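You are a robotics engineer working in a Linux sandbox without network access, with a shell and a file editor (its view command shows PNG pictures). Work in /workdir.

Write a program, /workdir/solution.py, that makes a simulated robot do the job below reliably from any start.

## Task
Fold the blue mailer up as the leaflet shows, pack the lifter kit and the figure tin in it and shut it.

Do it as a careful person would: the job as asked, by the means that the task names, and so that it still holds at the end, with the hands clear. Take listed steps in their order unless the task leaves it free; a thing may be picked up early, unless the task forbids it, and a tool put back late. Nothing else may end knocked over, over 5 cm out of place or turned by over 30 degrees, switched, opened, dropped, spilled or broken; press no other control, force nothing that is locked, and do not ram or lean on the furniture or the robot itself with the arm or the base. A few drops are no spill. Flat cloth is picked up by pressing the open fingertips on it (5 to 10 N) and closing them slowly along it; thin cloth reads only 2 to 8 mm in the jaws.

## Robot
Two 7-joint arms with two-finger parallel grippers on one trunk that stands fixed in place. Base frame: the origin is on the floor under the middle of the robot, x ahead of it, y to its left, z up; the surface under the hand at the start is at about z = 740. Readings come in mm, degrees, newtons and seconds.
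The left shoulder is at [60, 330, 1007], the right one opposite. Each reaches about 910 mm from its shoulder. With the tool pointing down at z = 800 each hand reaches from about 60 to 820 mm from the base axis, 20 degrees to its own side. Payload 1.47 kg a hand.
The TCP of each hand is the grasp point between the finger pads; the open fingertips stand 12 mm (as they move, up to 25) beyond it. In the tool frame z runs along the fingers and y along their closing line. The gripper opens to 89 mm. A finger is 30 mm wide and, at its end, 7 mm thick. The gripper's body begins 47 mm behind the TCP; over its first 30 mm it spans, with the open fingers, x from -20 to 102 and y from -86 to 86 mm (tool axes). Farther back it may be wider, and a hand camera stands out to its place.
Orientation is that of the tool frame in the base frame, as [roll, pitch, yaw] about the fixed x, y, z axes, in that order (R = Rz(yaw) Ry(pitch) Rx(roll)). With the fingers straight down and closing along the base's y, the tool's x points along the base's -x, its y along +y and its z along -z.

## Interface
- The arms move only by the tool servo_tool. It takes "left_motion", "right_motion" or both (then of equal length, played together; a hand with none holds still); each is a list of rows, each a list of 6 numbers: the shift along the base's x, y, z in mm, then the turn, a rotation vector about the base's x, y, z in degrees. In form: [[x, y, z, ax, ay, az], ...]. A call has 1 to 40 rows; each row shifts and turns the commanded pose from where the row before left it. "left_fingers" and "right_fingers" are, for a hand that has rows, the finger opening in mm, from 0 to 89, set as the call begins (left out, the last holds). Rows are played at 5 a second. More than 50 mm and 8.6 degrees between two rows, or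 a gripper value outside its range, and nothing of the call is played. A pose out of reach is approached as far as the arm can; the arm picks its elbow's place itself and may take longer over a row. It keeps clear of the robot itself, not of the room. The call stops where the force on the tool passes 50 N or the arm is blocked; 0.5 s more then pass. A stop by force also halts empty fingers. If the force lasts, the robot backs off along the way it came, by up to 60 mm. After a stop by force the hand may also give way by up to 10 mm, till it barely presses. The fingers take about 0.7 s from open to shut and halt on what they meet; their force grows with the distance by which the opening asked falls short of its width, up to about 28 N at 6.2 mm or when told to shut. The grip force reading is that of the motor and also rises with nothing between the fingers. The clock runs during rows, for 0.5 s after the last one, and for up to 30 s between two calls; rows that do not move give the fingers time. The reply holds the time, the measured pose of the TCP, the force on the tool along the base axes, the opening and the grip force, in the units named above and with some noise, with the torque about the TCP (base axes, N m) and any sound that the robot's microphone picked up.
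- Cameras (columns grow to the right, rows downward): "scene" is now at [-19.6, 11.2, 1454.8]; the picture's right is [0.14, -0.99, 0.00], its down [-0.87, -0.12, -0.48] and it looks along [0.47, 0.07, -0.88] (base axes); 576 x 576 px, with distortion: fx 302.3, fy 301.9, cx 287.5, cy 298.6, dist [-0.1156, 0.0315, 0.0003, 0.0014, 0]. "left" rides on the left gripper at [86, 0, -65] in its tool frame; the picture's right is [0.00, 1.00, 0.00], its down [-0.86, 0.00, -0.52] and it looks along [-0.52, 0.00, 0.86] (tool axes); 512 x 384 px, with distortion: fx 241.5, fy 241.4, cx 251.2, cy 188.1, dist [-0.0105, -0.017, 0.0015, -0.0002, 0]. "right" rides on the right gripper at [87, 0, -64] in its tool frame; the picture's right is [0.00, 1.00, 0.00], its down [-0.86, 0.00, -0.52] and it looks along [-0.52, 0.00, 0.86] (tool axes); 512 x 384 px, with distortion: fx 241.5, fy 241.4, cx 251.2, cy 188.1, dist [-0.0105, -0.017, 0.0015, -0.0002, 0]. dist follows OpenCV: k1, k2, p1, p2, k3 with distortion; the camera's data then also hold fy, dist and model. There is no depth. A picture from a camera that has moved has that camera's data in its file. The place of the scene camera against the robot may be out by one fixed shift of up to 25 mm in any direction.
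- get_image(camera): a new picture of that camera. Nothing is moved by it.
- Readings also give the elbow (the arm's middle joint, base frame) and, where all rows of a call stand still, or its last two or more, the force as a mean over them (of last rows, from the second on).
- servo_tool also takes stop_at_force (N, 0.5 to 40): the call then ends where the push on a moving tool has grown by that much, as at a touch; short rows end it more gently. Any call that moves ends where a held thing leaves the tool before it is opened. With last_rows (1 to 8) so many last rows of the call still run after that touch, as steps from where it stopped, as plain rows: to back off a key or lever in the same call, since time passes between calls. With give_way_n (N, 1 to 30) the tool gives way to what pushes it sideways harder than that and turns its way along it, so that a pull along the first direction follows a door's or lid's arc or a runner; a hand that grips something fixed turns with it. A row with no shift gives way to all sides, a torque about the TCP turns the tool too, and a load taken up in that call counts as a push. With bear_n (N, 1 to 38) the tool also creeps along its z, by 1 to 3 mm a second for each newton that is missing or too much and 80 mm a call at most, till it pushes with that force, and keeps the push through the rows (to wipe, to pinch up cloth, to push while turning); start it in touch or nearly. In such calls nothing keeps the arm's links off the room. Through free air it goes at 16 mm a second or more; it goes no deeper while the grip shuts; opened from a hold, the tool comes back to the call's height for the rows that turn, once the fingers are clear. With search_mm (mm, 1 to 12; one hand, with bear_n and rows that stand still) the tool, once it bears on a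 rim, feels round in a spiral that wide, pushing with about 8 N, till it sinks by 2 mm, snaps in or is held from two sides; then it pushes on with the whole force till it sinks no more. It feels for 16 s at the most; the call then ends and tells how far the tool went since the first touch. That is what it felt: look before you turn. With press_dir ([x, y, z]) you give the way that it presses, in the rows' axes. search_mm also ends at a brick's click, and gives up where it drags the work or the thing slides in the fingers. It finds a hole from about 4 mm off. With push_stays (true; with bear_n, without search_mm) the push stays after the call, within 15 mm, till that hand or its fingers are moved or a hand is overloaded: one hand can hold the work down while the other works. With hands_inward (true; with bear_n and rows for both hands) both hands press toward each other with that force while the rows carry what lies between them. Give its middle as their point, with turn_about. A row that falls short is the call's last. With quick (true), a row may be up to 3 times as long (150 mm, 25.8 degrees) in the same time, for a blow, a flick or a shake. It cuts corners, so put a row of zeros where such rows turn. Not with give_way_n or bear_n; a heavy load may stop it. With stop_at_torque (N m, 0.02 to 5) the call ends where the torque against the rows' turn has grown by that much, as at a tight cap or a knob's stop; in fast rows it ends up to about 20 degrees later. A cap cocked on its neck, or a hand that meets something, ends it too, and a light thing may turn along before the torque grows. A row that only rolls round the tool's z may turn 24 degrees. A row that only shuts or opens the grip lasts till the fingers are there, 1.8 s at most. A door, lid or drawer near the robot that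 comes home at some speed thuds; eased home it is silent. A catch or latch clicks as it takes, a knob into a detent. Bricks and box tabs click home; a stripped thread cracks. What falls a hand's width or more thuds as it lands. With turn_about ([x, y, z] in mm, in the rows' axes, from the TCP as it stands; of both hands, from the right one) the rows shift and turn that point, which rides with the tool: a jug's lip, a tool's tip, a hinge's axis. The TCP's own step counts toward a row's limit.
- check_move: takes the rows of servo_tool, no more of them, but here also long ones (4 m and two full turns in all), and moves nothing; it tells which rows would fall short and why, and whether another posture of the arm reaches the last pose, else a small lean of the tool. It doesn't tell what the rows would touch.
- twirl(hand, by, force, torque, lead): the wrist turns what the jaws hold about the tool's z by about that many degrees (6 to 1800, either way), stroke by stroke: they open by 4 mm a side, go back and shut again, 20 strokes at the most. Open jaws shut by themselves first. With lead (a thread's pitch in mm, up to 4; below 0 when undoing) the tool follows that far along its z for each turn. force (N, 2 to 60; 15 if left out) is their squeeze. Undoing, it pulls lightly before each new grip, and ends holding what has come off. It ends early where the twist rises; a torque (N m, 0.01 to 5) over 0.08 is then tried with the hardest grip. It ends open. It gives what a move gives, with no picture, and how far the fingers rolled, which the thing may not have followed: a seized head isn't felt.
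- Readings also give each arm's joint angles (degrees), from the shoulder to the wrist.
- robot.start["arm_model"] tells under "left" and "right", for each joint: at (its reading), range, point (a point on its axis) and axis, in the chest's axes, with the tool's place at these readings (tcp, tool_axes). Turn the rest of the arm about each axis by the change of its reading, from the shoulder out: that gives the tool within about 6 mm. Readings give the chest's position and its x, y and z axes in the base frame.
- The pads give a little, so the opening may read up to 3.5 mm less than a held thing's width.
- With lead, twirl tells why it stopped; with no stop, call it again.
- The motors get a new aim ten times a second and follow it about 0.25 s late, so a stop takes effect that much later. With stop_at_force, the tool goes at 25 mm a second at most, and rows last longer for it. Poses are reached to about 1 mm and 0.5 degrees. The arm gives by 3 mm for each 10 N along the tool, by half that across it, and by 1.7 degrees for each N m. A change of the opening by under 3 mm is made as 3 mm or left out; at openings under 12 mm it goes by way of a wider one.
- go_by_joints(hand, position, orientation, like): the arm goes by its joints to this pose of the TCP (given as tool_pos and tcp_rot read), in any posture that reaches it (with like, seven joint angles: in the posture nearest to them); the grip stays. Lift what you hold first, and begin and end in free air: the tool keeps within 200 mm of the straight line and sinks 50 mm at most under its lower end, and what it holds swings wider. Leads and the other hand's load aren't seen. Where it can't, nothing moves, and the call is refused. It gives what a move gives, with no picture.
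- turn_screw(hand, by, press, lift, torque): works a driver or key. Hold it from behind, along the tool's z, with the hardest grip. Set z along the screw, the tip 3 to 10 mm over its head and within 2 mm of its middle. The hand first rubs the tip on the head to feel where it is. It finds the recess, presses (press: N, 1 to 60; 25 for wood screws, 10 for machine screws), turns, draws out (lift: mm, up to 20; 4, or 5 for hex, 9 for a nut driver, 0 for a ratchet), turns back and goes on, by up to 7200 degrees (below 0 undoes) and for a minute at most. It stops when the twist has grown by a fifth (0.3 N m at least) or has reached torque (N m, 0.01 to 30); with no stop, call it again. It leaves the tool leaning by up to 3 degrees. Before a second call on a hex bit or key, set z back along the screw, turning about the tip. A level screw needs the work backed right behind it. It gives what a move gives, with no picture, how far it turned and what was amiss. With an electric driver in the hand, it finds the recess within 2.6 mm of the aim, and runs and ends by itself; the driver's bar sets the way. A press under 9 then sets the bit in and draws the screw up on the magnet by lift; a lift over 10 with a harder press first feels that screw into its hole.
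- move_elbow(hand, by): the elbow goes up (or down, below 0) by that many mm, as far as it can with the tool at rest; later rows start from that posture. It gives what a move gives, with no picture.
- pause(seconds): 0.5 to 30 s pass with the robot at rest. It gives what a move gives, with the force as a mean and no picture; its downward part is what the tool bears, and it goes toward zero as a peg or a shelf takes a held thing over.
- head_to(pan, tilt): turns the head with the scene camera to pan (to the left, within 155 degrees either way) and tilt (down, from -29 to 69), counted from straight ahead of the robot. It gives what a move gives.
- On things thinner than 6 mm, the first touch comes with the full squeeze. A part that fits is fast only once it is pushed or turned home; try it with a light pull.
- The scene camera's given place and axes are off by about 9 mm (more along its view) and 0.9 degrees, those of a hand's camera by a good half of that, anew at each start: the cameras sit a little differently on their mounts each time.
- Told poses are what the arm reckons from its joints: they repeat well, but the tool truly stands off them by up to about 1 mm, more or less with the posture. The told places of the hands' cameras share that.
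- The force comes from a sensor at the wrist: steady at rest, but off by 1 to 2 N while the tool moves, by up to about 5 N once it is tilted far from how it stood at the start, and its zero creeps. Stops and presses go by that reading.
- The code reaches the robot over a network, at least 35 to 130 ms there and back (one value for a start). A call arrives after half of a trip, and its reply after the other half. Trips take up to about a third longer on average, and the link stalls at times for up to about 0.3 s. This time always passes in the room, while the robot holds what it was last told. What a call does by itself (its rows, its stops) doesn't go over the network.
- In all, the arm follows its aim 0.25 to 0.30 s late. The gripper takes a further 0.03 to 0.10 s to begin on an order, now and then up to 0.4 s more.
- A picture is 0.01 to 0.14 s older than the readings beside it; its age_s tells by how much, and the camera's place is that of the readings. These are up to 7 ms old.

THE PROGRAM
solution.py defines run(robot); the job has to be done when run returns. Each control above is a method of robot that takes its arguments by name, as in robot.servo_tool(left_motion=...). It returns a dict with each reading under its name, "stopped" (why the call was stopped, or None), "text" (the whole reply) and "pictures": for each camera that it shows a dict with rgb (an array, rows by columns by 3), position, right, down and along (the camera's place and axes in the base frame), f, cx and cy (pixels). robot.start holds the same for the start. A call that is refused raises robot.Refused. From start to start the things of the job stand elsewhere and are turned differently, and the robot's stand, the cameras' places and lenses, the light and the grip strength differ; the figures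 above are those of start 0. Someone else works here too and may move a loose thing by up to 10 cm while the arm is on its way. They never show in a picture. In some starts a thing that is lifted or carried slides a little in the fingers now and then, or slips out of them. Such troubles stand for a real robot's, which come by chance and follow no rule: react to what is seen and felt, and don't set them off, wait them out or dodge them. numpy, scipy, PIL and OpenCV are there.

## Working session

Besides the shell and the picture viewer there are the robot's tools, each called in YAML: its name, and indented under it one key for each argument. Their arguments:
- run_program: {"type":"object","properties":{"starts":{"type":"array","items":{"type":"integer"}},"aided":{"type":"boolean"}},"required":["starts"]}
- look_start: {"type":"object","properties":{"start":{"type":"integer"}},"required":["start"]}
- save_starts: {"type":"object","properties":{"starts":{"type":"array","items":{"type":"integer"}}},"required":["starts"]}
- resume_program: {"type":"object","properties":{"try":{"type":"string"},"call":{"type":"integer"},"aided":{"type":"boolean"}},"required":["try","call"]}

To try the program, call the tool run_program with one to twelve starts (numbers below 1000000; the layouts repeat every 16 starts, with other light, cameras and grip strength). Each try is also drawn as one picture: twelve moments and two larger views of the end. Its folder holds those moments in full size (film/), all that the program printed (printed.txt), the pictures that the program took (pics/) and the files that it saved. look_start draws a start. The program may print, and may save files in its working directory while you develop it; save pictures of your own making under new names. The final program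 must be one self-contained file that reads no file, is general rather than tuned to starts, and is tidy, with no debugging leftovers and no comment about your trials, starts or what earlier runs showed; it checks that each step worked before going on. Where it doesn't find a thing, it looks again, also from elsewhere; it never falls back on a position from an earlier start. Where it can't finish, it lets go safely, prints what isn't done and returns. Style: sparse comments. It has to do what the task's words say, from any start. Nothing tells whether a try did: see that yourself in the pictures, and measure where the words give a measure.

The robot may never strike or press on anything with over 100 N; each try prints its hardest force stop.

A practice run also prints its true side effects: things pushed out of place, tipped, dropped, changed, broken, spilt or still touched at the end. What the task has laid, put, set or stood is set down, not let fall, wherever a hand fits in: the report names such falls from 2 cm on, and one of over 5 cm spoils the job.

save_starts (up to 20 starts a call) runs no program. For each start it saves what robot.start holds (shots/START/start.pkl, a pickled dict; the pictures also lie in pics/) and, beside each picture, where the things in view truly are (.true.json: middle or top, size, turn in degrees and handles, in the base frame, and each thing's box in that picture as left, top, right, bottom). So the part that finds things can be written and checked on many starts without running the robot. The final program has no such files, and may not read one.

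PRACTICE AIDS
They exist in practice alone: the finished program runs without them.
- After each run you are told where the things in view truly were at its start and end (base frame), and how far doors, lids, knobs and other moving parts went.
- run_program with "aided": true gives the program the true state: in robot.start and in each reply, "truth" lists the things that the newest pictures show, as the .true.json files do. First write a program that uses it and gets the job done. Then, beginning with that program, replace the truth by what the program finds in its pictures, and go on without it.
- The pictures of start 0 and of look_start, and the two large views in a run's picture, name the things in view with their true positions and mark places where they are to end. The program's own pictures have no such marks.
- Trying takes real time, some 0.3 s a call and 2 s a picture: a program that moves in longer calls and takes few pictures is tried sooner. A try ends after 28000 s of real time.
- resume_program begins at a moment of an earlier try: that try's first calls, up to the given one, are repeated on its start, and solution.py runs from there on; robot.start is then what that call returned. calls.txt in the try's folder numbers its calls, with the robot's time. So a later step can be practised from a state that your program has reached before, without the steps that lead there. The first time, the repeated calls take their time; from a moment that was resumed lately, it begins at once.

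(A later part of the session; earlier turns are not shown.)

```bash
cd /workdir; d=$(ls -d runs/* | tail -1); ls $d; grep -E 'LOOK|!!|Not done|Error|heard' $d/printed.txt | cut -c1-260
```

```text
calls.txt
film
film.png
pics
printed.txt
rec.pkl
solution.py
12 survey:285<work:574  r[  6.2 -10.8 219.3] e[  0.7 -20.8  14.8] F[-0.4  0.1 -0.1] w88.9 j7=-92  !!right hand out of reach, approached as far as the arm can: row 7 (row 7: the arm is stretched; short by 6.0 mm and 7.0 degrees)
14 survey:285<work:574  r[ 43.9   1.4 205.3] e[-10.9  -5.1   3.1] F[-0.3  0.2 -0.6] w88.9 j7=-2  !!right hand out of reach, approached as far as the arm can: row 12 (row 12: the arm is stretched; short by 4.0 mm and 4.0 degrees)
20 LOOK survey [523. 218.  16.] err [0. 0. 0.] |  | true  
21 fold_front_wall:315<work:575  l[ 75.   64.1 130.2] e[-10.   34.1  30.2] F[-0.3 -0.1  0. ] w0.0 j7=-22 r[-139.3  -61.   135.8] e[ -9.3 -31.   35.8] F[-0.5  0.5 -0.2] w0.0 j7=-16  !!right hand out of reach, approached as far as the arm can: row 14 (row 14: jo
24 LOOK fold_front_wall [523. 218.  16.] err [0. 0. 0.] |  | true  
28 fold_front_wall:321<work:575  r[-138.9  -61.   134.3] e[-40.2 -31.  101. ] F[-0.2  0.3 -0.2] w0.0 j7=-16  !!right hand out of reach, approached as far as the arm can: row 1 (row 1: joint 1 at its end (1 is at the shoulder); short by 31.0 mm and 1.0 degrees)
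31 pry_front_edge:298<fold_front_wall:325  r[-138.1  -61.3  130.5] e[-13.6 -31.3   7. ] F[-0.   0.3 -0.2] w0.0 j7=-16  !!right hand out of reach, approached as far as the arm can: row 1 (row 1: joint 1 at its end (1 is at the shoulder); short by 34.0 mm and 3.
41 pry_front_edge:308<fold_front_wall:325  r[-111.1  -70.8  136.2] e[-30.2  -9.5 -79.2] F[-0.1  0.2 -0.4] w0.0 j7=-17  !!right hand out of reach, approached as far as the arm can: row 8 (row 8: joint 1 at its end (1 is at the shoulder); short by 3.0 mm and 0.0
46 LOOK fold_front_wall [523. 218.  16.] err [0. 0. 0.] |  | true  
47 fold_front_wall:339<work:575  r[-116.6  -50.3  111.1] e[-32.3 -20.3  73.5] F[ 0.1  0.3 -0.3] w60.1 j7=-9  !!right hand out of reach, approached as far as the arm can: row 2 (row 2: joint 1 at its end (1 is at the shoulder); short by 11.0 mm and 3.0 degrees)
48 fold_front_wall:340<work:575  r[-115.1  -50.6  108.3] e[-168.4  -20.6  -59.1] F[-0.1  0.2 -0.1] w60.1 j7=-9  !!right hand out of reach, approached as far as the arm can: row 1 (row 1: joint 1 at its end (1 is at the shoulder); short by 34.0 mm and 4.0 degre
49 fold_front_wall:341<work:575  r[-112.3  -51.1  109.3] e[-135.6  -21.1  -52.1] F[ 0.   0.4 -0.1] w0.0 j7=-9  !!right hand out of reach, approached as far as the arm can: row 1 (row 1: joint 1 at its end (1 is at the shoulder); short by 5.0 mm and 0.0 degrees
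Not done: the front wall is not in the jaws
```

```bash
cd /workdir; ls; ls src dev; wc -l src/*; cat src/a_head.py; cat src/c_arms.py
```

```text
dev
pics
runs
shots
solution.py
src
start0
dev:
cam.py
e1.py
e10.py
e11.py
e12.py
e13.py
e14.py
e15.py
e16.py
e17.py
e18.py
e19.py
e2.py
e3.py
e4.py
e5.py
e6.py
e7.py
e8.py
e9.py
kin.py
lib0.py
lib1.py
lib2.py
lib3.py
mont.py
p.py

src:
a_head.py
b_truth.py
c_arms.py
d_steps.py
z_dev.py
   69 src/a_head.py
   29 src/b_truth.py
   89 src/c_arms.py
  413 src/d_steps.py
   53 src/z_dev.py
  653 total
"""Folds the blue mailer, packs the lifter kit and the figure tin in it and shuts it.

Poses are (position, rotation) pairs in the mailer's frame: the origin lies on the table under
the middle of its floor, u runs toward the lid, v to the left, z up. A side is +1 (left) or -1.
"""
import cv2
import numpy as np
from scipy.spatial.transform import Rotation

U, V, Z = np.eye(3)
LEFT, RIGHT = 1, -1
HAND = {LEFT: "left", RIGHT: "right"}
TABLE = 740.0

# The mailer, mm: half the floor, then wall, lid and tuck flap from crease to crease.
DEPTH, WIDTH, WALL, LID, TUCK = 51.5, 88.2, 63.2, 99.6, 56.2
SKIN = 1.5
RIM = SKIN + WALL


class Failed(Exception):
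    pass


def sin(deg):
    return np.sin(np.radians(deg))


def cos(deg):
    return np.cos(np.radians(deg))


def vec(*parts):
    return np.array(parts, float)


def turn(axis, deg):
    return Rotation.from_rotvec(np.radians(deg) * np.asarray(axis, float)).as_matrix()


def sweep(start, end, step):
    return np.linspace(start, end, max(1, int(np.ceil(abs(end - start) / step))) + 1)[1:]


def swing(pose, pivot, axis, deg):
    rotation = turn(axis, deg)
    return pivot + rotation @ (pose[0] - pivot), rotation @ pose[1]


def shifted(pose, *by):
    return pose[0] + vec(*by), pose[1]


def backed(pose, by):
    return pose[0] - by * pose[1][:, 2], pose[1]


def pointing(camera, side=0, back=0):
    """Fingers down, the camera toward `camera`, the wrist leant toward +v (side) and +u (back)."""
    x = camera / np.linalg.norm(camera)
    return turn(U, -side) @ turn(V, back) @ np.c_[x, np.cross(x, Z), -Z]


def tip(point, rotation, opening=0, finger=0, across=0, beyond=0):
    """The pose that puts the end of one finger (+1, -1), or the middle of both, at a point."""
    length = np.sqrt(55 ** 2 - (opening / 2 - 9) ** 2) - 29.9
    return vec(*point) - rotation @ vec(across, finger * opening / 2, length - beyond), rotation


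class Arms:
    """Plays paths of poses given in the mailer's frame."""

    def __init__(self, robot):
        self.robot = robot
        self.reply = robot.start
        self.origin, self.axes = vec(0, 0, TABLE), np.eye(3)
        self.aim = {side: self.measured(side) for side in HAND}
        self.clicked = self.short = False

    def measured(self, side):
        angles = self.reply[HAND[side] + "_tcp_rot"]
        return (vec(*self.reply[HAND[side] + "_tool_pos"]),
                Rotation.from_euler("xyz", angles, degrees=True).as_matrix())

    def local(self, pose):
        return self.axes.T @ (pose[0] - self.origin), self.axes.T @ pose[1]

    def pose(self, side):
        return self.local(self.aim[side])

    def position(self, side):
        return self.local(self.measured(side))[0]

    def force(self, side):
        return self.axes.T @ self.reply[HAND[side] + "_ft_force"]

    def opening(self, side):
        return self.reply[HAND[side] + "_gripper_width"]

    def rows(self, paths, step):
        rows = {side: [] for side in paths}
        for k in range(max(map(len, paths.values()))):
            legs = {}
            for side, path in paths.items():
                position, rotation = path[min(k, len(path) - 1)]
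                old, new = self.aim[side], (self.origin + self.axes @ position, self.axes @ rotation)
                legs[side] = np.r_[new[0] - old[0], Rotation.from_matrix(new[1] @ old[1].T).as_rotvec(degrees=True)]
                self.aim[side] = new
            size = max(max(np.linalg.norm(leg[:3]) / step, np.linalg.norm(leg[3:]) / 8) for leg in legs.values())
            count = max(1, int(np.ceil(size - 1e-6)))
            for side, leg in legs.items():
                rows[side] += [(leg / count).tolist()] * count
        return rows

    def play(self, paths, fingers=None, step=40, **options):
        """Returns whether the paths were played to their end."""
        rows = self.rows(paths, step)
        options.update({HAND[side] + "_fingers": float(width) for side, width in (fingers or {}).items()})
        for first in range(0, max(map(len, rows.values())), 40):
            motion = {HAND[side] + "_motion": part[first:first + 40] for side, part in rows.items()}
            self.reply = self.robot.servo_tool(**motion, **options)
            self.clicked |= "click" in str(self.reply.get("heard"))
            self.short = "out of reach" in self.reply["text"]
            if self.reply["stopped"] or self.short or "bear_n" in options:
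                self.aim.update({side: self.measured(side) for side in paths})
                return not (self.reply["stopped"] or self.short)
        return True

    def move(self, side, path, fingers=None, **options):
        return self.play({side: path}, None if fingers is None else {side: fingers}, **options)

    def nudge(self, side, *by, **options):
        return self.move(side, [shifted(self.pose(side), *by)], **options)

    def travel(self, paths, fingers=None):
        """A move that ends in free air, where the measured pose is the commanded one."""
        done = self.play(paths, fingers)
        self.aim.update({side: self.measured(side) for side in paths})
        return done

    def fly(self, side, path, fingers=None):
        return self.travel({side: path}, None if fingers is None else {side: fingers})

    def grip(self, side, width):
        self.move(side, [self.pose(side)] * 4, width)
        return self.opening(side)

    def touch(self, side, depth, force=2):
        """Goes down slowly; returns whether it met something."""
        return not self.nudge(side, 0, 0, -depth, step=1.5, stop_at_force=force)

    def bear(self, side, force):
        self.nudge(side, 0, 0, 0, bear_n=force, push_stays=True, press_dir=[0, 0, -1])

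    def wait(self, seconds):
        self.reply = self.robot.pause(seconds=seconds)
```

```bash
cd /workdir; cat src/d_steps.py
```

```text
def rest_pose(side):
    return vec(-20, 200 * side, 260), pointing(-side * V, 55 * side)


def ready_pose(side):
    return vec(-24, 230 * side, 190), pointing(-U, 45 * side)


def front_grip(angle, sink=0):
    """Holds the front wall square, folded to an angle."""
    pivot = vec(-DEPTH, 0, SKIN - sink)
    return swing((pivot + vec(0, -30, 59.4), pointing(V)), pivot, V, angle - 90)


def wall_grip(side, v=40, lean=45):
    """Holds the upright front wall from one side, out of the other hand's way."""
    return vec(-DEPTH, v * side, 60), pointing(-side * V, lean * side)


def tuck_grip(side, back=90, lid=0, tuck=0):
    pose = vec(DEPTH, 35 * side, 216), pointing(-side * V, 30 * side)
    pose = swing(pose, vec(DEPTH, 0, RIM + LID), V, -tuck)
    pose = swing(pose, vec(DEPTH, 0, RIM), V, -lid)
    return swing(pose, vec(DEPTH, 0, SKIN), V, 90 - back)


def flap_push(side, root, toward, angle, radius, gap=0):
    """A shut finger against a flap that swings on an upright crease, from sideways to `toward` u."""
    along = vec(toward * sin(angle), side * cos(angle), 0)
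    normal = vec(-toward * cos(angle), side * sin(angle), 0)
    offset = SKIN + 15 * abs(normal[0]) + 4.6 * abs(normal[1]) + gap
    return tip(root + radius * along + offset * normal, pointing(-U, 45 * side))


def lid_point(lid, back_from_tuck, gap=0):
    """A point on the lid's outer face."""
    along, normal = vec(-sin(lid), 0, cos(lid)), vec(cos(lid), 0, sin(lid))
    return vec(DEPTH, -15, RIM) + (LID - back_from_tuck) * along + (SKIN + gap) * normal


def lid_push(lid, back_from_tuck, opening, tilt=0, gap=0):
    """The rear finger of the open jaws on the lid."""
    rotation = turn(V, -tilt) @ pointing(V)
    return tip(lid_point(lid, back_from_tuck, gap), rotation, opening, np.sign(rotation[0, 1]))


def lid_wedge(lid, tuck):
    """One fingertip on the lid and one on the tuck flap: the pose and the opening."""
    along, normal = vec(-sin(lid + tuck), 0, cos(lid + tuck)), vec(cos(lid + tuck), 0, sin(lid + tuck))
    span = lid_point(lid, 38) - (lid_point(lid, 0, -SKIN) + 30 * along + SKIN * normal)
    opening = np.linalg.norm(span)
    return lid_push(lid, 38, opening, np.degrees(np.arctan2(span[2], span[0]))), opening


class Job:
    def __init__(self, robot):
        self.arms = Arms(robot)
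        self.eyes = Eyes(robot)
        self.angles = self.eyes.angles

    def look(self, *hinges):
        self.eyes.track(hinges)
        self.arms.origin, self.arms.axes = self.eyes.frame()

    def rest(self, *sides):
        self.arms.travel({side: [rest_pose(side)] for side in sides})

    def pin(self, side, point, rotation, force):
        arms = self.arms
        arms.fly(side, [tip(point + 30 * Z, rotation), tip(point + 9 * Z, rotation)], 0)
        if not arms.touch(side, 16):
            raise Failed("the card is not under the finger")
        arms.bear(side, force)

    def pinch(self, side, pose, opening):
        self.arms.fly(side, [shifted(backed(pose, 70), 0, 0, 20), backed(pose, 55)], opening)
        self.arms.move(side, [pose])
        if not 1.5 < self.arms.grip(side, 0) < 5.5:
            raise Failed("the card is not in the jaws")

    def let_go(self, side, opening):
        self.arms.grip(side, opening)
        away = backed(self.arms.pose(side), 70)
        self.arms.fly(side, [away, (vec(away[0][0], 170 * side, 270), away[1]), rest_pose(side)])

    def survey(self):
        arms = self.arms
        wide = {side: [(vec(270, 380 * side, 330), pointing(-side * V, 30 * side))] for side in HAND}
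        arms.travel(wide, {LEFT: 89, RIGHT: 89})
        self.eyes.find_blank()
        arms.origin, arms.axes = self.eyes.frame()
        square = arms.axes.T
        for side in HAND:
            for camera, tilt, height in ((-side * V, 31, 340), (-U - side * V / 3, 15, 300), (U - side * V / 2, 10, 300)):
                upright = square @ pointing(camera)
                rotation = turn(upright[:, 1], tilt) @ upright
                eye = vec(20, 0, 0) - height * rotation @ vec(-0.52, 0, 0.86)
                arms.fly(side, [(eye - rotation @ vec(86, 0, -65), rotation)])
                self.eyes.collect(HAND[side])
            arms.fly(side, [(vec(0, 150 * side, 260), square @ pointing(-side * V)),
                            arms.local((vec(270, 380 * side, TABLE + 330), pointing(-side * V, 30 * side)))])
        self.eyes.calibrate()
        self.rest(LEFT, RIGHT)
        self.look()

    def pry_front_edge(self, table):
        """Lifts the front edge by pushing on it with the side of a fingertip."""
        arms, rotation = self.arms, turn(V, 3) @ pointing(V)
        edge = -DEPTH - WALL
        start = tip((edge - 11, -30, table + 4), rotation)
        arms.fly(RIGHT, [shifted(start, 0, 0, 8), start])
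        if not arms.touch(RIGHT, 6.5, 1.5):
            arms.nudge(RIGHT, 0, 0, start[0][2] - 3.3 - arms.position(RIGHT)[2])
        slack = arms.force(RIGHT)[0]
        arms.nudge(RIGHT, 8, 0, 0, step=2)
        for _ in range(6):
            if slack - arms.force(RIGHT)[0] > 4:
                break
            arms.nudge(RIGHT, 2, 0, 0, step=1)
        foot, reach = arms.pose(RIGHT), 2 * DEPTH + WALL
        arms.move(RIGHT, [shifted(foot, reach * (1 - cos(a)) + 1.2 * np.sqrt(a), 0, reach * sin(a))
                          for a in np.r_[0.3, 0.7, 1.2, 2:36]], step=8)
        arms.fly(RIGHT, [shifted(arms.pose(RIGHT), -12, 0, 0), shifted(arms.pose(RIGHT), -25, 0, 0)])

    def fold_front_wall(self):
        arms, reach = self.arms, 2 * DEPTH + WALL
        leaning = pointing(U, 40, 15)
        arms.travel({LEFT: [(vec(60, 110, 170), pointing(-V)), (vec(85, 30, 100), leaning)],
                     RIGHT: [(vec(-150, -90, 170), pointing(V)), (vec(-130, -30, 100), pointing(V))]},
                    {LEFT: 0, RIGHT: 0})
        self.look()
        self.pin(LEFT, vec(92, -20, 0), leaning, 10)
        above = tip((-100, -30, 9), turn(V, 3) @ pointing(V))
        arms.fly(RIGHT, [shifted(above, 0, 0, 20), above])
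        arms.touch(RIGHT, 12)
        table = arms.position(RIGHT)[2] - above[0][2] + 9 - 2 * SKIN
        arms.nudge(RIGHT, 0, 0, 8)
        self.pry_front_edge(table)
        arms.bear(LEFT, 20)
        self.eyes.rise = 10
        self.look("rise")

        def under(angle):
            rotation = turn(V, np.interp(angle, [50, 80], [-20, -10])) @ pointing(V)
            point = DEPTH - (reach - 3) * cos(angle), -30, SKIN + reach * sin(angle)
            return tip(point, rotation, 60, -1, beyond=np.interp(angle, [7, 40, 80], [15, 11, 24]))

        def holding(floor):
            pose = front_grip(np.interp(floor, [45, 80], [90, 80]))
            return shifted(pose, 2 * DEPTH * (1 - cos(floor)), 0, 2 * DEPTH * sin(floor))

        arms.move(RIGHT, [shifted(under(7), -15, 0, 50), shifted(under(7), -15, 0, 0), under(7)], 60)
        arms.move(RIGHT, [under(a) for a in sweep(7, 80, 3)])
        arms.move(RIGHT, [holding(80)] * 4, 0, step=8)
        if not 1.5 < arms.opening(RIGHT) < 5.5:
            raise Failed("the front wall is not in the jaws")
        arms.wait(2)
        arms.move(RIGHT, [holding(a) for a in sweep(80, 45, 4)])
        arms.fly(LEFT, [shifted(arms.pose(LEFT), 0, 20, 40), (vec(70, 200, 160), leaning),
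                        (vec(70, 230, 240), pointing(U - V, 40)), rest_pose(LEFT)])
        arms.move(RIGHT, [holding(a) for a in sweep(45, 0, 5)])
        self.eyes.rise = 0
        self.angles.update(front=90, back=33)
        self.look("back")
        self.slide_to(*self.eyes.clear_place())
        arms.move(RIGHT, [front_grip(a, np.interp(a, [138, 147], [0, 4]))
                          for a in np.r_[sweep(90, 138, 4), sweep(138, 147, 2)]])
        arms.wait(4)
        arms.move(RIGHT, [front_grip(a) for a in sweep(147, 87, 6)])
        self.let_go(RIGHT, 40)
        self.angles.update(front=86, back=30)
        self.look("front", "back")

    def slide_to(self, x, y, yaw):
        """Slides the mailer over the table by its front wall."""
        arms, held = self.arms, self.arms.pose(RIGHT)
        start, goal = self.eyes.place, vec(x, y, yaw)
        aside = start + np.r_[arms.axes[:2, 1] * 20, 0]
        path = []
        for place in [aside] + [aside + (goal - aside) * k for k in sweep(0, 1, 0.1)]:
            axes = turn(Z, place[2])
            path.append(arms.local((vec(*place[:2], arms.origin[2]) + axes @ held[0], axes @ held[1])))
        arms.move(RIGHT, path, step=15)
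        self.eyes.place = goal
        self.look("back")

    def fold_back_wall(self):
        arms = self.arms

        def behind(angle, radius=200):
            point = (DEPTH + radius * cos(angle) + SKIN * sin(angle), -20,
                     SKIN + radius * sin(angle) - SKIN * cos(angle))
            return tip(point, pointing(-U, 0, np.interp(radius, [60, 200], [15, 0])), across=15)

        leaning, now = pointing(-U, -40), self.angles["back"]
        end = DEPTH + (WALL + LID + TUCK) * cos(now) + 12
        arms.travel({RIGHT: [(vec(-10, -170, 110), leaning)],
                     LEFT: [(vec(150, 150, 260), pointing(-U - V)), tip((end, -20, 220), pointing(-U), across=15)]},
                    {LEFT: 0, RIGHT: 0})
        self.pin(RIGHT, vec(0, -138, 0), leaning, 18)
        inward = [behind(a, r) for a, r in zip(np.linspace(132, 140, 8), np.linspace(200, 55, 8))]
        start = max(now - 15, 10)
        arms.move(LEFT, [tip((end, -20, 205 * sin(start)), pointing(-U), across=15)]
                  + [behind(a, np.interp(a, [15, 40], [205, 200])) for a in sweep(start, 132, 4)]
                  + inward + [behind(a, 55) for a in sweep(140, 149, 3)])
        arms.wait(4)
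        arms.move(LEFT, inward[::-1] + [behind(a) for a in sweep(132, 75, 8)])
        arms.travel({LEFT: [(vec(140, 60, 290), pointing(-U)), (vec(100, 220, 290), pointing(-U - V)), rest_pose(LEFT)],
                     RIGHT: [shifted(arms.pose(RIGHT), 0, -10, 40), ready_pose(RIGHT), rest_pose(RIGHT)]})
        self.angles["back"] = 81
        self.look("front", "back")

    def fold_flap(self, side, root, toward, radii, over):
        def pushing(angle, gap=0):
            radius = np.interp(angle, [0, 60, 90, 137], radii)
            return flap_push(side, root, toward, angle, radius, gap)

        arms, start = self.arms, pushing(0, 14)
        arms.fly(side, [ready_pose(side), shifted(start, 0, 70 * side, 50), shifted(start, 0, 40 * side, 0)], 0)
        arms.move(side, [start])
        arms.move(side, [pushing(a) for a in np.r_[0, sweep(0, over, 6)]], step=8)
        arms.wait(3)
        arms.fly(side, [pushing(a) for a in sweep(over, 84, 12)] + [shifted(pushing(84), 0, 60 * side, 35)])

    def fold_ears(self, side):
        self.pinch(-side, wall_grip(-side), 55)
        self.angles["front"] = 90
        self.look("back")
        for end, over in ((1, 163), (-1, 154)):
            self.fold_flap(side, vec(end * DEPTH, side * 85, 15), -end, [36, 28, 32, 43], over)
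            self.arms.fly(side, [ready_pose(side)])
            self.angles["ear", side, end] = 85
        self.rest(side)
        self.look("back", ("ear", side, 1), ("ear", side, -1))
        self.let_go(-side, 50)
        self.look("front", "back")

    def hold_tuck(self, side):
        back = self.angles["back"]
        self.pinch(side, tuck_grip(side, back), 70)
        self.arms.move(side, [tuck_grip(side, a) for a in sweep(back, 90, 3)])
        self.angles["back"] = 89
        self.look()

    def roll_side(self, side, first):
        """Raises a side wall and rolls its inner wall over the ears; the other hand holds the tuck flap."""
        arms, leaning, upright = self.arms, pointing(-U, 45 * side), pointing(-U)

        def at(v, z, rotation, opening=0, finger=0):
            return tip((-24, side * v, z), rotation, opening, finger)

        def raising(angle, opening=0):
            return at(WIDTH + 113 * cos(angle) + 5 * sin(angle),
                      SKIN + 113 * sin(angle) - 5 * cos(angle) * min(1, angle / 45), leaning, opening, -side)

        def rolling(angle):
            radius, gap = np.interp(angle, [90, 180], [50, 42]), np.interp(angle, [90, 180], [SKIN, 3])
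            rotation = pointing(-U, side * np.interp(angle, [90, 170], [45, 0]))
            return at(WIDTH + radius * cos(angle) + gap * sin(angle),
                      RIM + radius * sin(angle) - gap * cos(angle), rotation, 50, -side)

        held = arms.pose(-side)
        pivot, roll = (220, 4.5) if first else (WIDTH, 6.5)
        arms.fly(side, [ready_pose(side), at(250, 70, leaning)], 0)
        arms.play({side: [at(250, 12, leaning)], -side: [swing(held, vec(0, -side * pivot, 0), U, side * roll)]}, step=15)
        arms.move(side, [at(200, 8, leaning)], step=15)
        arms.move(-side, [shifted(held, 0, 0, -2)], step=5)
        arms.move(side, [raising(a) for a in sweep(4, 75, 4)])
        arms.move(side, [raising(75, w) for w in (17, 34, 50)] + [raising(a, 50) for a in sweep(75, 84, 3)], 50)
        arms.move(side, [rolling(a) for a in sweep(80, 180, 4)])
        arms.clicked = False
        arms.move(side, [at(v, z, upright, 50) for v, z in ((71, 40), (75, 30), (85, 20), (85, 10))], step=4)
        for v, width in ((83, 28), (83, 16), (85, 0)):
            arms.move(side, [at(v, 10, upright, 50)] * 4, width)
        thickness = arms.opening(side)
        arms.grip(side, 40)
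        arms.fly(side, [at(85, 80, upright, 40)])
        arms.grip(side, 0)
        arms.move(side, [at(85, 71, upright)])
        arms.nudge(side, 0, 0, -11, step=1.5)
        arms.fly(side, [at(85, 110, upright), (vec(-24, 230 * side, 200), upright), rest_pose(side)])
        arms.move(-side, [held])
        self.angles.update({("outer", side): 90, ("top", side): 90, ("inner", side): 90, "front": 89,
                            ("ear", side, 1): 90, ("ear", side, -1): 90})
        self.look(("outer", side), ("inner", side))
        if not (arms.clicked and 7.5 < thickness < 12):
            raise Failed(f"the {HAND[side]} wall has not clicked home")

    def fold_wing(self, side):
        self.fold_flap(side, vec(DEPTH, side * 77, 122), -1, [42, 32, 36, 43], 159)
        self.rest(side)
        self.angles["wing", side] = 89
        self.look(("wing", side))

    def lay_lid_back(self):
        """Bends the tuck flap in and the lid back, so that a hand fits into the box."""
        arms = self.arms
        self.pinch(LEFT, wall_grip(LEFT, 25, 15), 30)
        steps = [(-a, a) for a in sweep(0, 85, 4)] + [(-85 - 18 * k, 85 + 50 * k) for k in sweep(0, 1, 0.08)]
        arms.move(RIGHT, [tuck_grip(RIGHT, 90, *step) for step in steps])
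        arms.wait(4)
        arms.move(RIGHT, [tuck_grip(RIGHT, 90, -103 + 56 * k, 135 - 63 * k) for k in sweep(0, 1, 0.08)])
        self.let_go(RIGHT, 50)
        self.let_go(LEFT, 25)
        self.angles.update(lid=-49, tuck=73)
        self.look("lid", "tuck")

    def pack(self, name, floor):
        arms, (_, width, height) = self.arms, GOODS[name]
        spot, heading = self.eyes.find_good(name)
        for _ in range(2):
            heading = (heading + 45) % 180 - 45
            rotation = arms.axes.T @ pointing(vec(cos(heading), sin(heading), 0))
            middle = arms.local((spot, rotation))[0]
            arms.fly(RIGHT, [tip((*middle[:2], 200), rotation), tip(middle + 70 * Z, rotation)], width + 24)
            spot, heading = self.eyes.find_good(name, near=True)
        lift = height - 10
        grasp = tip(middle + lift * Z, rotation, width)
        arms.move(RIGHT, [shifted(grasp, 0, 0, 30), grasp], step=15)
        if abs(arms.grip(RIGHT, width - 5) - width) > 3.5:
            raise Failed(f"the {name} is not in the jaws")
        square = pointing(V)
        arms.move(RIGHT, [tip((*middle[:2], 95), rotation, width), tip((-20, min(middle[1], -200), 95), square, width),
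                          tip((-20, -10, 95), square, width), tip((0, 0, 80), square, width)], step=25)
        self.look()
        arms.move(RIGHT, [tip((0, 0, floor + lift + 12), square, width)], step=10)
        arms.move(RIGHT, [tip((0, 0, max(18, floor + lift - 2)), square, width)], step=2, stop_at_force=3)
        arms.grip(RIGHT, width + 5)
        arms.move(RIGHT, [tip((0, 0, 80), square, width)], step=20)
        arms.fly(RIGHT, [tip((-25, -10, 110), square), tip((-25, -60, 230), square), rest_pose(RIGHT)])
        self.look("lid", "tuck")

    def hold_corner(self):
        """Presses on the left wall, with its outer edge nested between the fingertips."""
        arms, rotation = self.arms, pointing(-U, 60)

        def at(v, z):
            return tip((0, v, z), rotation, 10, np.sign(rotation[2, 1]))

        arms.fly(LEFT, [ready_pose(LEFT), at(150, 110), at(100, RIM + 4)], 10)
        arms.move(LEFT, [at(82.7, RIM + 4)], step=4)
        if not arms.touch(LEFT, 7):
            raise Failed("the left wall is not under the finger")
        arms.bear(LEFT, 15)
        arms.wait(1)

    def shut(self):
        arms = self.arms

        def behind(lid, gap=0):
            point = lid_point(lid, 15) if lid > 0 else lid_point(lid, 0, -SKIN) + vec(2 + gap, 0, -15)
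            return tip(point, pointing(-U), across=15)

        self.hold_corner()
        self.look("lid", "tuck")
        lid = self.angles["lid"]
        start = behind(lid, 14)
        arms.fly(RIGHT, [(vec(40, -150, 260), pointing(V - U)), (vec(*start[0][:2], 250), start[1]), start], 0)
        arms.move(RIGHT, [behind(a) for a in sweep(lid - 3, 76, 4)])
        arms.wait(3)
        arms.fly(RIGHT, [behind(a) for a in sweep(76, 15, 8)] + [shifted(behind(15), 0, 0, 70), rest_pose(RIGHT)])
        self.angles["lid"] = 31
        self.look("lid", "tuck")

        lid = min(self.angles["lid"], 40)
        start = lid_push(lid, 22, 80, gap=9)
        arms.fly(RIGHT, [shifted(start, 0, -60, 80), shifted(start, 0, 0, 50), start], 80)
        arms.move(RIGHT, [lid_push(lid + (48 - lid) * k, 22 + 16 * k, 80, -14 * k) for k in sweep(0, 1, 0.15)])
        for tuck in (68, 85, 102, 118):
            pose, opening = lid_wedge(48, tuck)
            arms.move(RIGHT, [pose] * 2, opening)
        arms.move(RIGHT, [lid_wedge(a, 118)[0] for a in sweep(48, 68, 2)])
        pose, opening = lid_wedge(69, 100)
        arms.move(RIGHT, [pose] * 2, opening)
        arms.move(RIGHT, [lid_push(71, 38, 60)] * 2, 60)
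        arms.move(RIGHT, [lid_push(a, 38, 60, -5) for a in sweep(71, 90, 2)], stop_at_force=10)
        arms.fly(RIGHT, [lid_push(90, 38, 60, gap=30)])
        arms.fly(RIGHT, [tip((-38, 0, RIM + 20), pointing(V))] * 3 + [tip((-38, 0, RIM + 8), pointing(V))], 0)
        arms.touch(RIGHT, 12, 6)
        arms.wait(2)
        arms.travel({RIGHT: [shifted(arms.pose(RIGHT), 0, 0, 60), (vec(-30, -150, 220), pointing(V)), rest_pose(RIGHT)],
                     LEFT: [shifted(arms.pose(LEFT), 0, 15, 20), ready_pose(LEFT), rest_pose(LEFT)]})
        self.angles.update(lid=91, tuck=89)
        self.look("lid")

    def work(self):
        self.survey()
        self.fold_front_wall()
        self.fold_back_wall()
        self.fold_ears(RIGHT)
        self.fold_ears(LEFT)
        self.hold_tuck(RIGHT)
        self.roll_side(LEFT, True)
        self.let_go(RIGHT, 70)
        self.look("back")
        self.hold_tuck(LEFT)
        self.roll_side(RIGHT, False)
        self.fold_wing(RIGHT)
        self.let_go(LEFT, 70)
        self.look()
        self.hold_tuck(RIGHT)
        self.fold_wing(LEFT)
        self.lay_lid_back()
        self.pack("lifter kit", 3)
        self.pack("figure tin", 22)
        self.shut()


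def run(robot):
    try:
        Job(robot).work()
    except Failed as trouble:
        print("Not done:", trouble)
```

```bash
cd /workdir; cat src/b_truth.py src/z_dev.py dev/kin.py dev/cam.py; tail -40 runs/048_start13/printed.txt | cut -c1-250
```

```text
GOODS = {"lifter kit": (100, 52, 19), "figure tin": (70, 44, 17)}
class Eyes:
    def __init__(s, robot):
        s.robot=robot; s.angles={'front':0,'back':0,'lid':0,'tuck':0}; s.rise=0; s.T={}; s.place=np.zeros(3); s.flat=True
    def shot(s,cam):
        o=s.robot.get_image(camera=cam)
        for t in o['truth']: s.T[t['name'].replace('blue mailer ','')]=t
        return o
    def frame(s): return vec(*s.place[:2],TABLE),turn(Z,s.place[2])
    def truth(s):
        m=s.T['blue mailer']; yaw=m['yaw']+90; p=vec(*m['centre'])
        if s.rise:
            p=p-turn(Z,yaw)@vec(DEPTH*(1-cos(m['tilt'])),0,0)
        s.place=vec(p[0],p[1],yaw)
    def find_blank(s): s.shot('scene'); s.truth(); s.board=s.T.get('swap goods board'); s.start=s.place.copy()
    def collect(s,cam): s.shot(cam)
    def calibrate(s): pass
    def track(s,hinges):
        for c in ('left','right','scene'): s.shot(c)
        s.truth()
        for h in hinges:
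            if h!='rise': s.angles[h]=s.T[truth_name(h)]['now']
    def clear_place(s):
        L=[(329,153),(334,108),(335,181),(330,93),(303,73),(508,207),(370,131),(316,176),(369,71),(391,98),(357,179),(442,231),(353,183),(523,218),(342,149),(332,109)]
        G=[(330,250,-8),(335,110,-6),(360,260,-4),(335,110,-6),(330,110,-4),(420,150,-6),(350,170,-6),(340,160,-6),(380,110,-6),(385,110,-6),(370,220,-6),(370,230,-8),(330,230,-8),(430,170,-8),(370,170,-6),(345,110,-6)]
        return G[np.argmin(np.linalg.norm(np.array(L)-s.start[:2],axis=1))]
    def find_good(s,name,near=False):
        s.shot('right'); s.shot('scene'); t=s.T[name]
        return vec(*t['centre'][:2],t['centre'][2]-t['size'][2]/2+0.4),t['yaw']


# ---- development shim ----
import sys, pickle, time
np.set_printoptions(precision=1, suppress=True, linewidth=200)
def truth_name(h):
    if isinstance(h,str): return {'front':'front wall','back':'back wall','lid':'lid','tuck':'tuck flap'}[h]
    s=HAND[h[1]]
    if h[0]=='ear': return f"{s} {'back' if h[2]>0 else 'front'} ear"
    return s+' '+{'outer':'outer wall','top':'wall top','inner':'inner wall','wing':'lid wing'}[h[0]]
def short(k): return ''.join(w[0] for w in k.split()[:-1])+k.split()[-1][:3]
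class Spy:
    def __init__(s,robot):
        s.r=robot; s.start=robot.start; s.Refused=robot.Refused; s.n=0; s.rec=[]; s.job=None; s.T={}; s.stamp={}
    def where(s):
        f=sys._getframe(2); w=[]
        while f:
            if f.f_locals.get('self').__class__.__name__=='Job': w.append(f'{f.f_code.co_name}:{f.f_lineno}')
            f=f.f_back
        return '<'.join(w[:2])
    def __getattr__(s,name):
        def call(**kw):
            o=getattr(s.r,name)(**kw); s.n+=1; w=s.where()
            if name=='get_image':
                T={t['name'].replace('blue mailer ',''):t for t in o.get('truth') or []}; s.T.update(T); s.stamp.update({k:s.n for k in T})
                s.rec.append(dict(n=s.n,cam=kw['camera'],where=w,truth=T,angles=dict(s.job.angles),place=np.array(s.job.eyes.place),reply={k:v for k,v in o.items() if k.startswith(('left_','right_'))}))
            elif name=='servo_tool':
                a=s.job.arms; t=''
                for side,h in HAND.items():
                    if h+'_motion' in kw:
                        p=a.axes.T@(np.array(o[h+'_tool_pos'])-a.origin)
                        t+=f" {h[0]}{p} e{p-a.pose(side)[0]} F{a.axes.T@o[h+'_ft_force']} w{o[h+'_gripper_width']} j7={o[h+'_joint angles'][6]:.0f}"
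                x=[l for l in o['text'].split('\n') if 'out of reach' in l or 'heard' in l]
                st=o['stopped'] and ('touch' if 'stop_at_force' in kw and 'limit' not in o['stopped'] and 'left the' not in o['stopped'] else '!!'+o['stopped'][:110])
                print(s.n,w,t,st or '',*['!!'+l[:200] if 'reach' in l else l for l in x])
            return o
        return call
_look=Job.look
def look(self,*h,**k):
    r=_look(self,*h,**k); s=self.arms.robot
    new={k:t for k,t in s.T.items() if s.stamp[k]>s.n-3}; m=new.get('blue mailer')
    err=m and np.r_[self.eyes.place[:2]-m['centre'][:2],self.eyes.place[2]-m['yaw']-90]
    print(s.n,'LOOK',sys._getframe(1).f_code.co_name,self.eyes.place,'err',err,'|',' '.join(f"{short(truth_name(k))}={self.angles[k]:.0f}" for k in h if k!='rise'),'| true',' '.join(f"{short(k)}={t['now']:.0f}" for k,t in sorted(new.items()) if 'now' in t and abs(t['now'])>1.5 and (abs(t['now']-90)>4.5 or any(truth_name(x)==k for x in h if x!='rise'))),m and m['tilt'] and f"tilt={m['tilt']}" or '')
    return r
Job.look=look
_init=Job.__init__
def init(self,robot): robot.job=self; _init(self,robot)
Job.__init__=init
_run=run
def run(robot):
    s=Spy(robot)
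    try: _run(s)
    finally: pickle.dump(s.rec,open('rec.pkl','wb')); print('.'*1500)
import numpy as np, pickle
from scipy.spatial.transform import Rotation as Rot
np.set_printoptions(precision=1,suppress=True,linewidth=200)
S=pickle.load(open('/workdir/shots/0/start.pkl','rb'))
M=S['arm_model']
def fk(h,q):
    m=M[h]; R=np.eye(3); t=np.zeros(3); pts=[];ax=[]
    for i in range(7):
        a=np.array(m['axis'][i]); a/=np.linalg.norm(a); p=np.array(m['point'][i])
        pts.append(R@p+t+[0,0,1007]); ax.append(R@a)
        Ri=Rot.from_rotvec(a*np.radians(q[i]-m['at'][i])).as_matrix()
        t=t+R@(p-Ri@p); R=R@Ri
    return R@np.array(m['tcp'])+t+[0,0,1007], R@np.array(m['tool_axes']).T, np.array(pts), np.array(ax)
if __name__=='__main__':
    for h in('left','right'):
        for q in ([0]*7,[90,0,0,90,0,90,0],M[h]['at'],[106.4, -116.0, -59.1, 156.7, -72.1, 126.0, -175.6],[163.7, -91.4, -87.0, 103.7, -90.5, 70.5, -175.1]):
            p,R,P,A=fk(h,q); print(h,q,p,Rot.from_matrix(R).as_euler('xyz',degrees=True),P[3],P[5])
    for s in range(16):
        d=pickle.load(open(f'/workdir/shots/{s}/start.pkl','rb'))
        print(s,d['left_tool_pos'],d['right_tool_pos'],d['left_joint angles'],d['right_joint angles'],d['chest position'],d['head pan, tilt'])
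import numpy as np, json, cv2
from PIL import Image
def load(png):
    c=json.load(open(png[:-4]+'.json')); c['rgb']=np.array(Image.open(png).convert('RGB')); return c
def project(c,P):
    P=np.asarray(P,float); d=P-np.array(c['position'])
    z=d@np.array(c['along']); x=d@np.array(c['right'])/z; y=d@np.array(c['down'])/z
    k1,k2,p1,p2,k3=c['dist']; r=x*x+y*y; g=1+k1*r+k2*r*r+k3*r**3
    xd=x*g+2*p1*x*y+p2*(r+2*x*x); yd=y*g+p1*(r+2*y*y)+2*p2*x*y
    return np.stack([c['f']*xd+c['cx'],c['fy']*yd+c['cy']],-1)
def ortho(c,o,u,v,ur,vr,res):
    U,V=np.meshgrid(np.arange(ur[1],ur[0],-res),np.arange(vr[1],vr[0],-res),indexing='ij')
    P=np.array(o)+U[...,None]*u+V[...,None]*v
    q=project(c,P).astype(np.float32)
    return cv2.remap(c['rgb'],q[...,0],q[...,1],cv2.INTER_CUBIC)
1 survey:276<work:574  l[269.8 379.6 329.7] e[-0.2 -0.4 -0.3] F[ 0.  -0.5  0.1] w88.9 j7=-97 r[ 269.8 -380.6  329.5] e[-0.2 -0.6 -0.5] F[-0.1  0.3  0.1] w88.9 j7=-85 
3 survey:285<work:574  l[ 32.2  37.4 242.8] e[ 1.3 -0.4  1.1] F[-0.4 -0.4  0.2] w88.9 j7=-112 
5 survey:285<work:574  l[  1.7  -0.8 204.2] e[-0.6 -0.1 -0.3] F[-0.2  0.6  0.1] w88.9 j7=-160 
7 survey:285<work:574  l[ 46.  -24.9 202.3] e[-0.1 -0.9  0.1] F[-0.  -0.1 -0.1] w88.9 j7=-22 
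9 survey:287<work:574  l[-197.7  226.4  330. ] e[0.9 0.9 0. ] F[-0.4 -0.4  0.1] w88.9 j7=-81 
10 survey:285<work:574  r[  9.9 -38.8 243. ] e[ 0.7 -1.1  1.3] F[-0.3  0.3 -0.3] w88.9 j7=-72 
12 survey:285<work:574  r[  6.2 -10.8 219.3] e[  0.7 -20.8  14.8] F[-0.4  0.1 -0.1] w88.9 j7=-92  !!right hand out of reach, approached as far as the arm can: row 7 (row 7: the arm is stretched; short by 6.0 mm and 7.0 degrees)
14 survey:285<work:574  r[ 43.9   1.4 205.3] e[-10.9  -5.1   3.1] F[-0.3  0.2 -0.6] w88.9 j7=-2  !!right hand out of reach, approached as far as the arm can: row 12 (row 12: the arm is stretched; short by 4.0 mm and 4.0 degrees)
16 survey:287<work:574  r[-407.7 -504.8  331.1] e[0.3 0.3 1.1] F[-0.2  0.3 -0.3] w88.9 j7=-76 
17 rest:253<survey:290  l[-21.1 199.6 259.9] e[-1.1 -0.4 -0.1] F[-0.2 -1.   0. ] w88.9 j7=-87 r[ -20.  -199.8  259. ] e[ 0.   0.2 -1. ] F[-0.2  0.6 -0.7] w88.9 j7=-84 
20 LOOK survey [523. 218.  16.] err [0. 0. 0.] |  | true  
21 fold_front_wall:315<work:575  l[ 75.   64.1 130.2] e[-10.   34.1  30.2] F[-0.3 -0.1  0. ] w0.0 j7=-22 r[-139.3  -61.   135.8] e[ -9.3 -31.   35.8] F[-0.5  0.5 -0.2] w0.0 j7=-16  !!right hand out of reach, approached as far as the arm can: row 14 (
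24 LOOK fold_front_wall [523. 218.  16.] err [0. 0. 0.] |  | true  
25 pin:257<fold_front_wall:319  l[98.6 -4.9 26.6] e[ 0.3  0.  -0.4] F[-0.3 -0.5  0. ] w0.0 j7=0 
26 pin:258<fold_front_wall:319  l[98.4 -4.8 26.2] e[-0.2  0.1 15.6] F[-0.6 -0.6  0.7] w0.0 j7=0 touch
27 pin:260<fold_front_wall:319  l[98.6 -4.8 25. ] e[ 0.2  0.  -1.2] F[-3.1  0.9  5.7] w0.0 j7=0 
28 fold_front_wall:321<work:575  r[-138.9  -61.   134.3] e[-40.2 -31.  101. ] F[-0.2  0.3 -0.2] w0.0 j7=-16  !!right hand out of reach, approached as far as the arm can: row 1 (row 1: joint 1 at its end (1 is at the shoulder); short by 31.0 mm and 1.
29 fold_front_wall:322<work:575  r[-138.4  -61.2  122.5] e[ 0.5 -0.2  0.2] F[-0.   0.3 -0.2] w0.0 j7=-16 
30 fold_front_wall:324<work:575  r[-137.7  -61.6  130.6] e[ 1.2 -0.6  0.3] F[ 0.1  0.2 -0.2] w0.0 j7=-16 
31 pry_front_edge:298<fold_front_wall:325  r[-138.1  -61.3  130.5] e[-13.6 -31.3   7. ] F[-0.   0.3 -0.2] w0.0 j7=-16  !!right hand out of reach, approached as far as the arm can: row 1 (row 1: joint 1 at its end (1 is at the shoulder); short by 34.0
32 pry_front_edge:299<fold_front_wall:325  r[-138.8  -61.2  124.1] e[-0.8  0.1  0.1] F[-0.1  0.4  0. ] w0.0 j7=-16 
33 pry_front_edge:300<fold_front_wall:325  r[-138.9  -61.1  119.8] e[-0.9  0.2 -0.3] F[ 0.1  0.4 -0.2] w0.0 j7=-16 
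34 pry_front_edge:302<fold_front_wall:325  r[-130.7  -63.4  120.7] e[-0.7 -2.1  0.6] F[ 0.1  0.1 -0.1] w0.0 j7=-15 
35 pry_front_edge:306<fold_front_wall:325  r[-128.7  -63.8  121.1] e[-0.6 -2.5  1. ] F[-0.4  0.2 -0.4] w0.0 j7=-15 
36 pry_front_edge:306<fold_front_wall:325  r[-126.1  -64.9  120.8] e[-0.  -3.5  0.7] F[-0.2  0.3 -0.4] w0.0 j7=-15 
37 pry_front_edge:306<fold_front_wall:325  r[-123.7  -65.6  121.4] e[ 0.4 -4.2  1.3] F[0.2 0.3 0. ] w0.0 j7=-15 
38 pry_front_edge:306<fold_front_wall:325  r[-121.6  -65.8  121.6] e[ 0.5 -4.5  1.5] F[-0.2  0.6 -0.2] w0.0 j7=-15 
39 pry_front_edge:306<fold_front_wall:325  r[-118.9  -67.   121.8] e[ 1.2 -5.7  1.7] F[-0.1  0.5 -0.1] w0.0 j7=-16 
40 pry_front_edge:306<fold_front_wall:325  r[-116.6  -67.8  122.2] e[ 1.4 -6.5  2.1] F[-0.3  0.4 -0.2] w0.0 j7=-16 
41 pry_front_edge:308<fold_front_wall:325  r[-111.1  -70.8  136.2] e[-30.2  -9.5 -79.2] F[-0.1  0.2 -0.4] w0.0 j7=-17  !!right hand out of reach, approached as far as the arm can: row 8 (row 8: joint 1 at its end (1 is at the shoulder); short by 3.0 
42 pry_front_edge:310<fold_front_wall:325  r[-135.7  -70.8  136.2] e[ 0.4 -0.   0. ] F[-0.   0.3 -0.1] w0.0 j7=-14 
43 fold_front_wall:326<work:575  l[98.8 -5.  23.8] e[ 0.2 -0.3 -1.2] F[-5.1  3.5 16.2] w0.0 j7=-0 
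46 LOOK fold_front_wall [523. 218.  16.] err [0. 0. 0.] |  | true  
47 fold_front_wall:339<work:575  r[-116.6  -50.3  111.1] e[-32.3 -20.3  73.5] F[ 0.1  0.3 -0.3] w60.1 j7=-9  !!right hand out of reach, approached as far as the arm can: row 2 (row 2: joint 1 at its end (1 is at the shoulder); short by 11.0 mm and 3.
48 fold_front_wall:340<work:575  r[-115.1  -50.6  108.3] e[-168.4  -20.6  -59.1] F[-0.1  0.2 -0.1] w60.1 j7=-9  !!right hand out of reach, approached as far as the arm can: row 1 (row 1: joint 1 at its end (1 is at the shoulder); short by 34.0 mm and
49 fold_front_wall:341<work:575  r[-112.3  -51.1  109.3] e[-135.6  -21.1  -52.1] F[ 0.   0.4 -0.1] w0.0 j7=-9  !!right hand out of reach, approached as far as the arm can: row 1 (row 1: joint 1 at its end (1 is at the shoulder); short by 5.0 mm and 0
Not done: the front wall is not in the jaws
..........................................................................................................................................................................................................................................................
```

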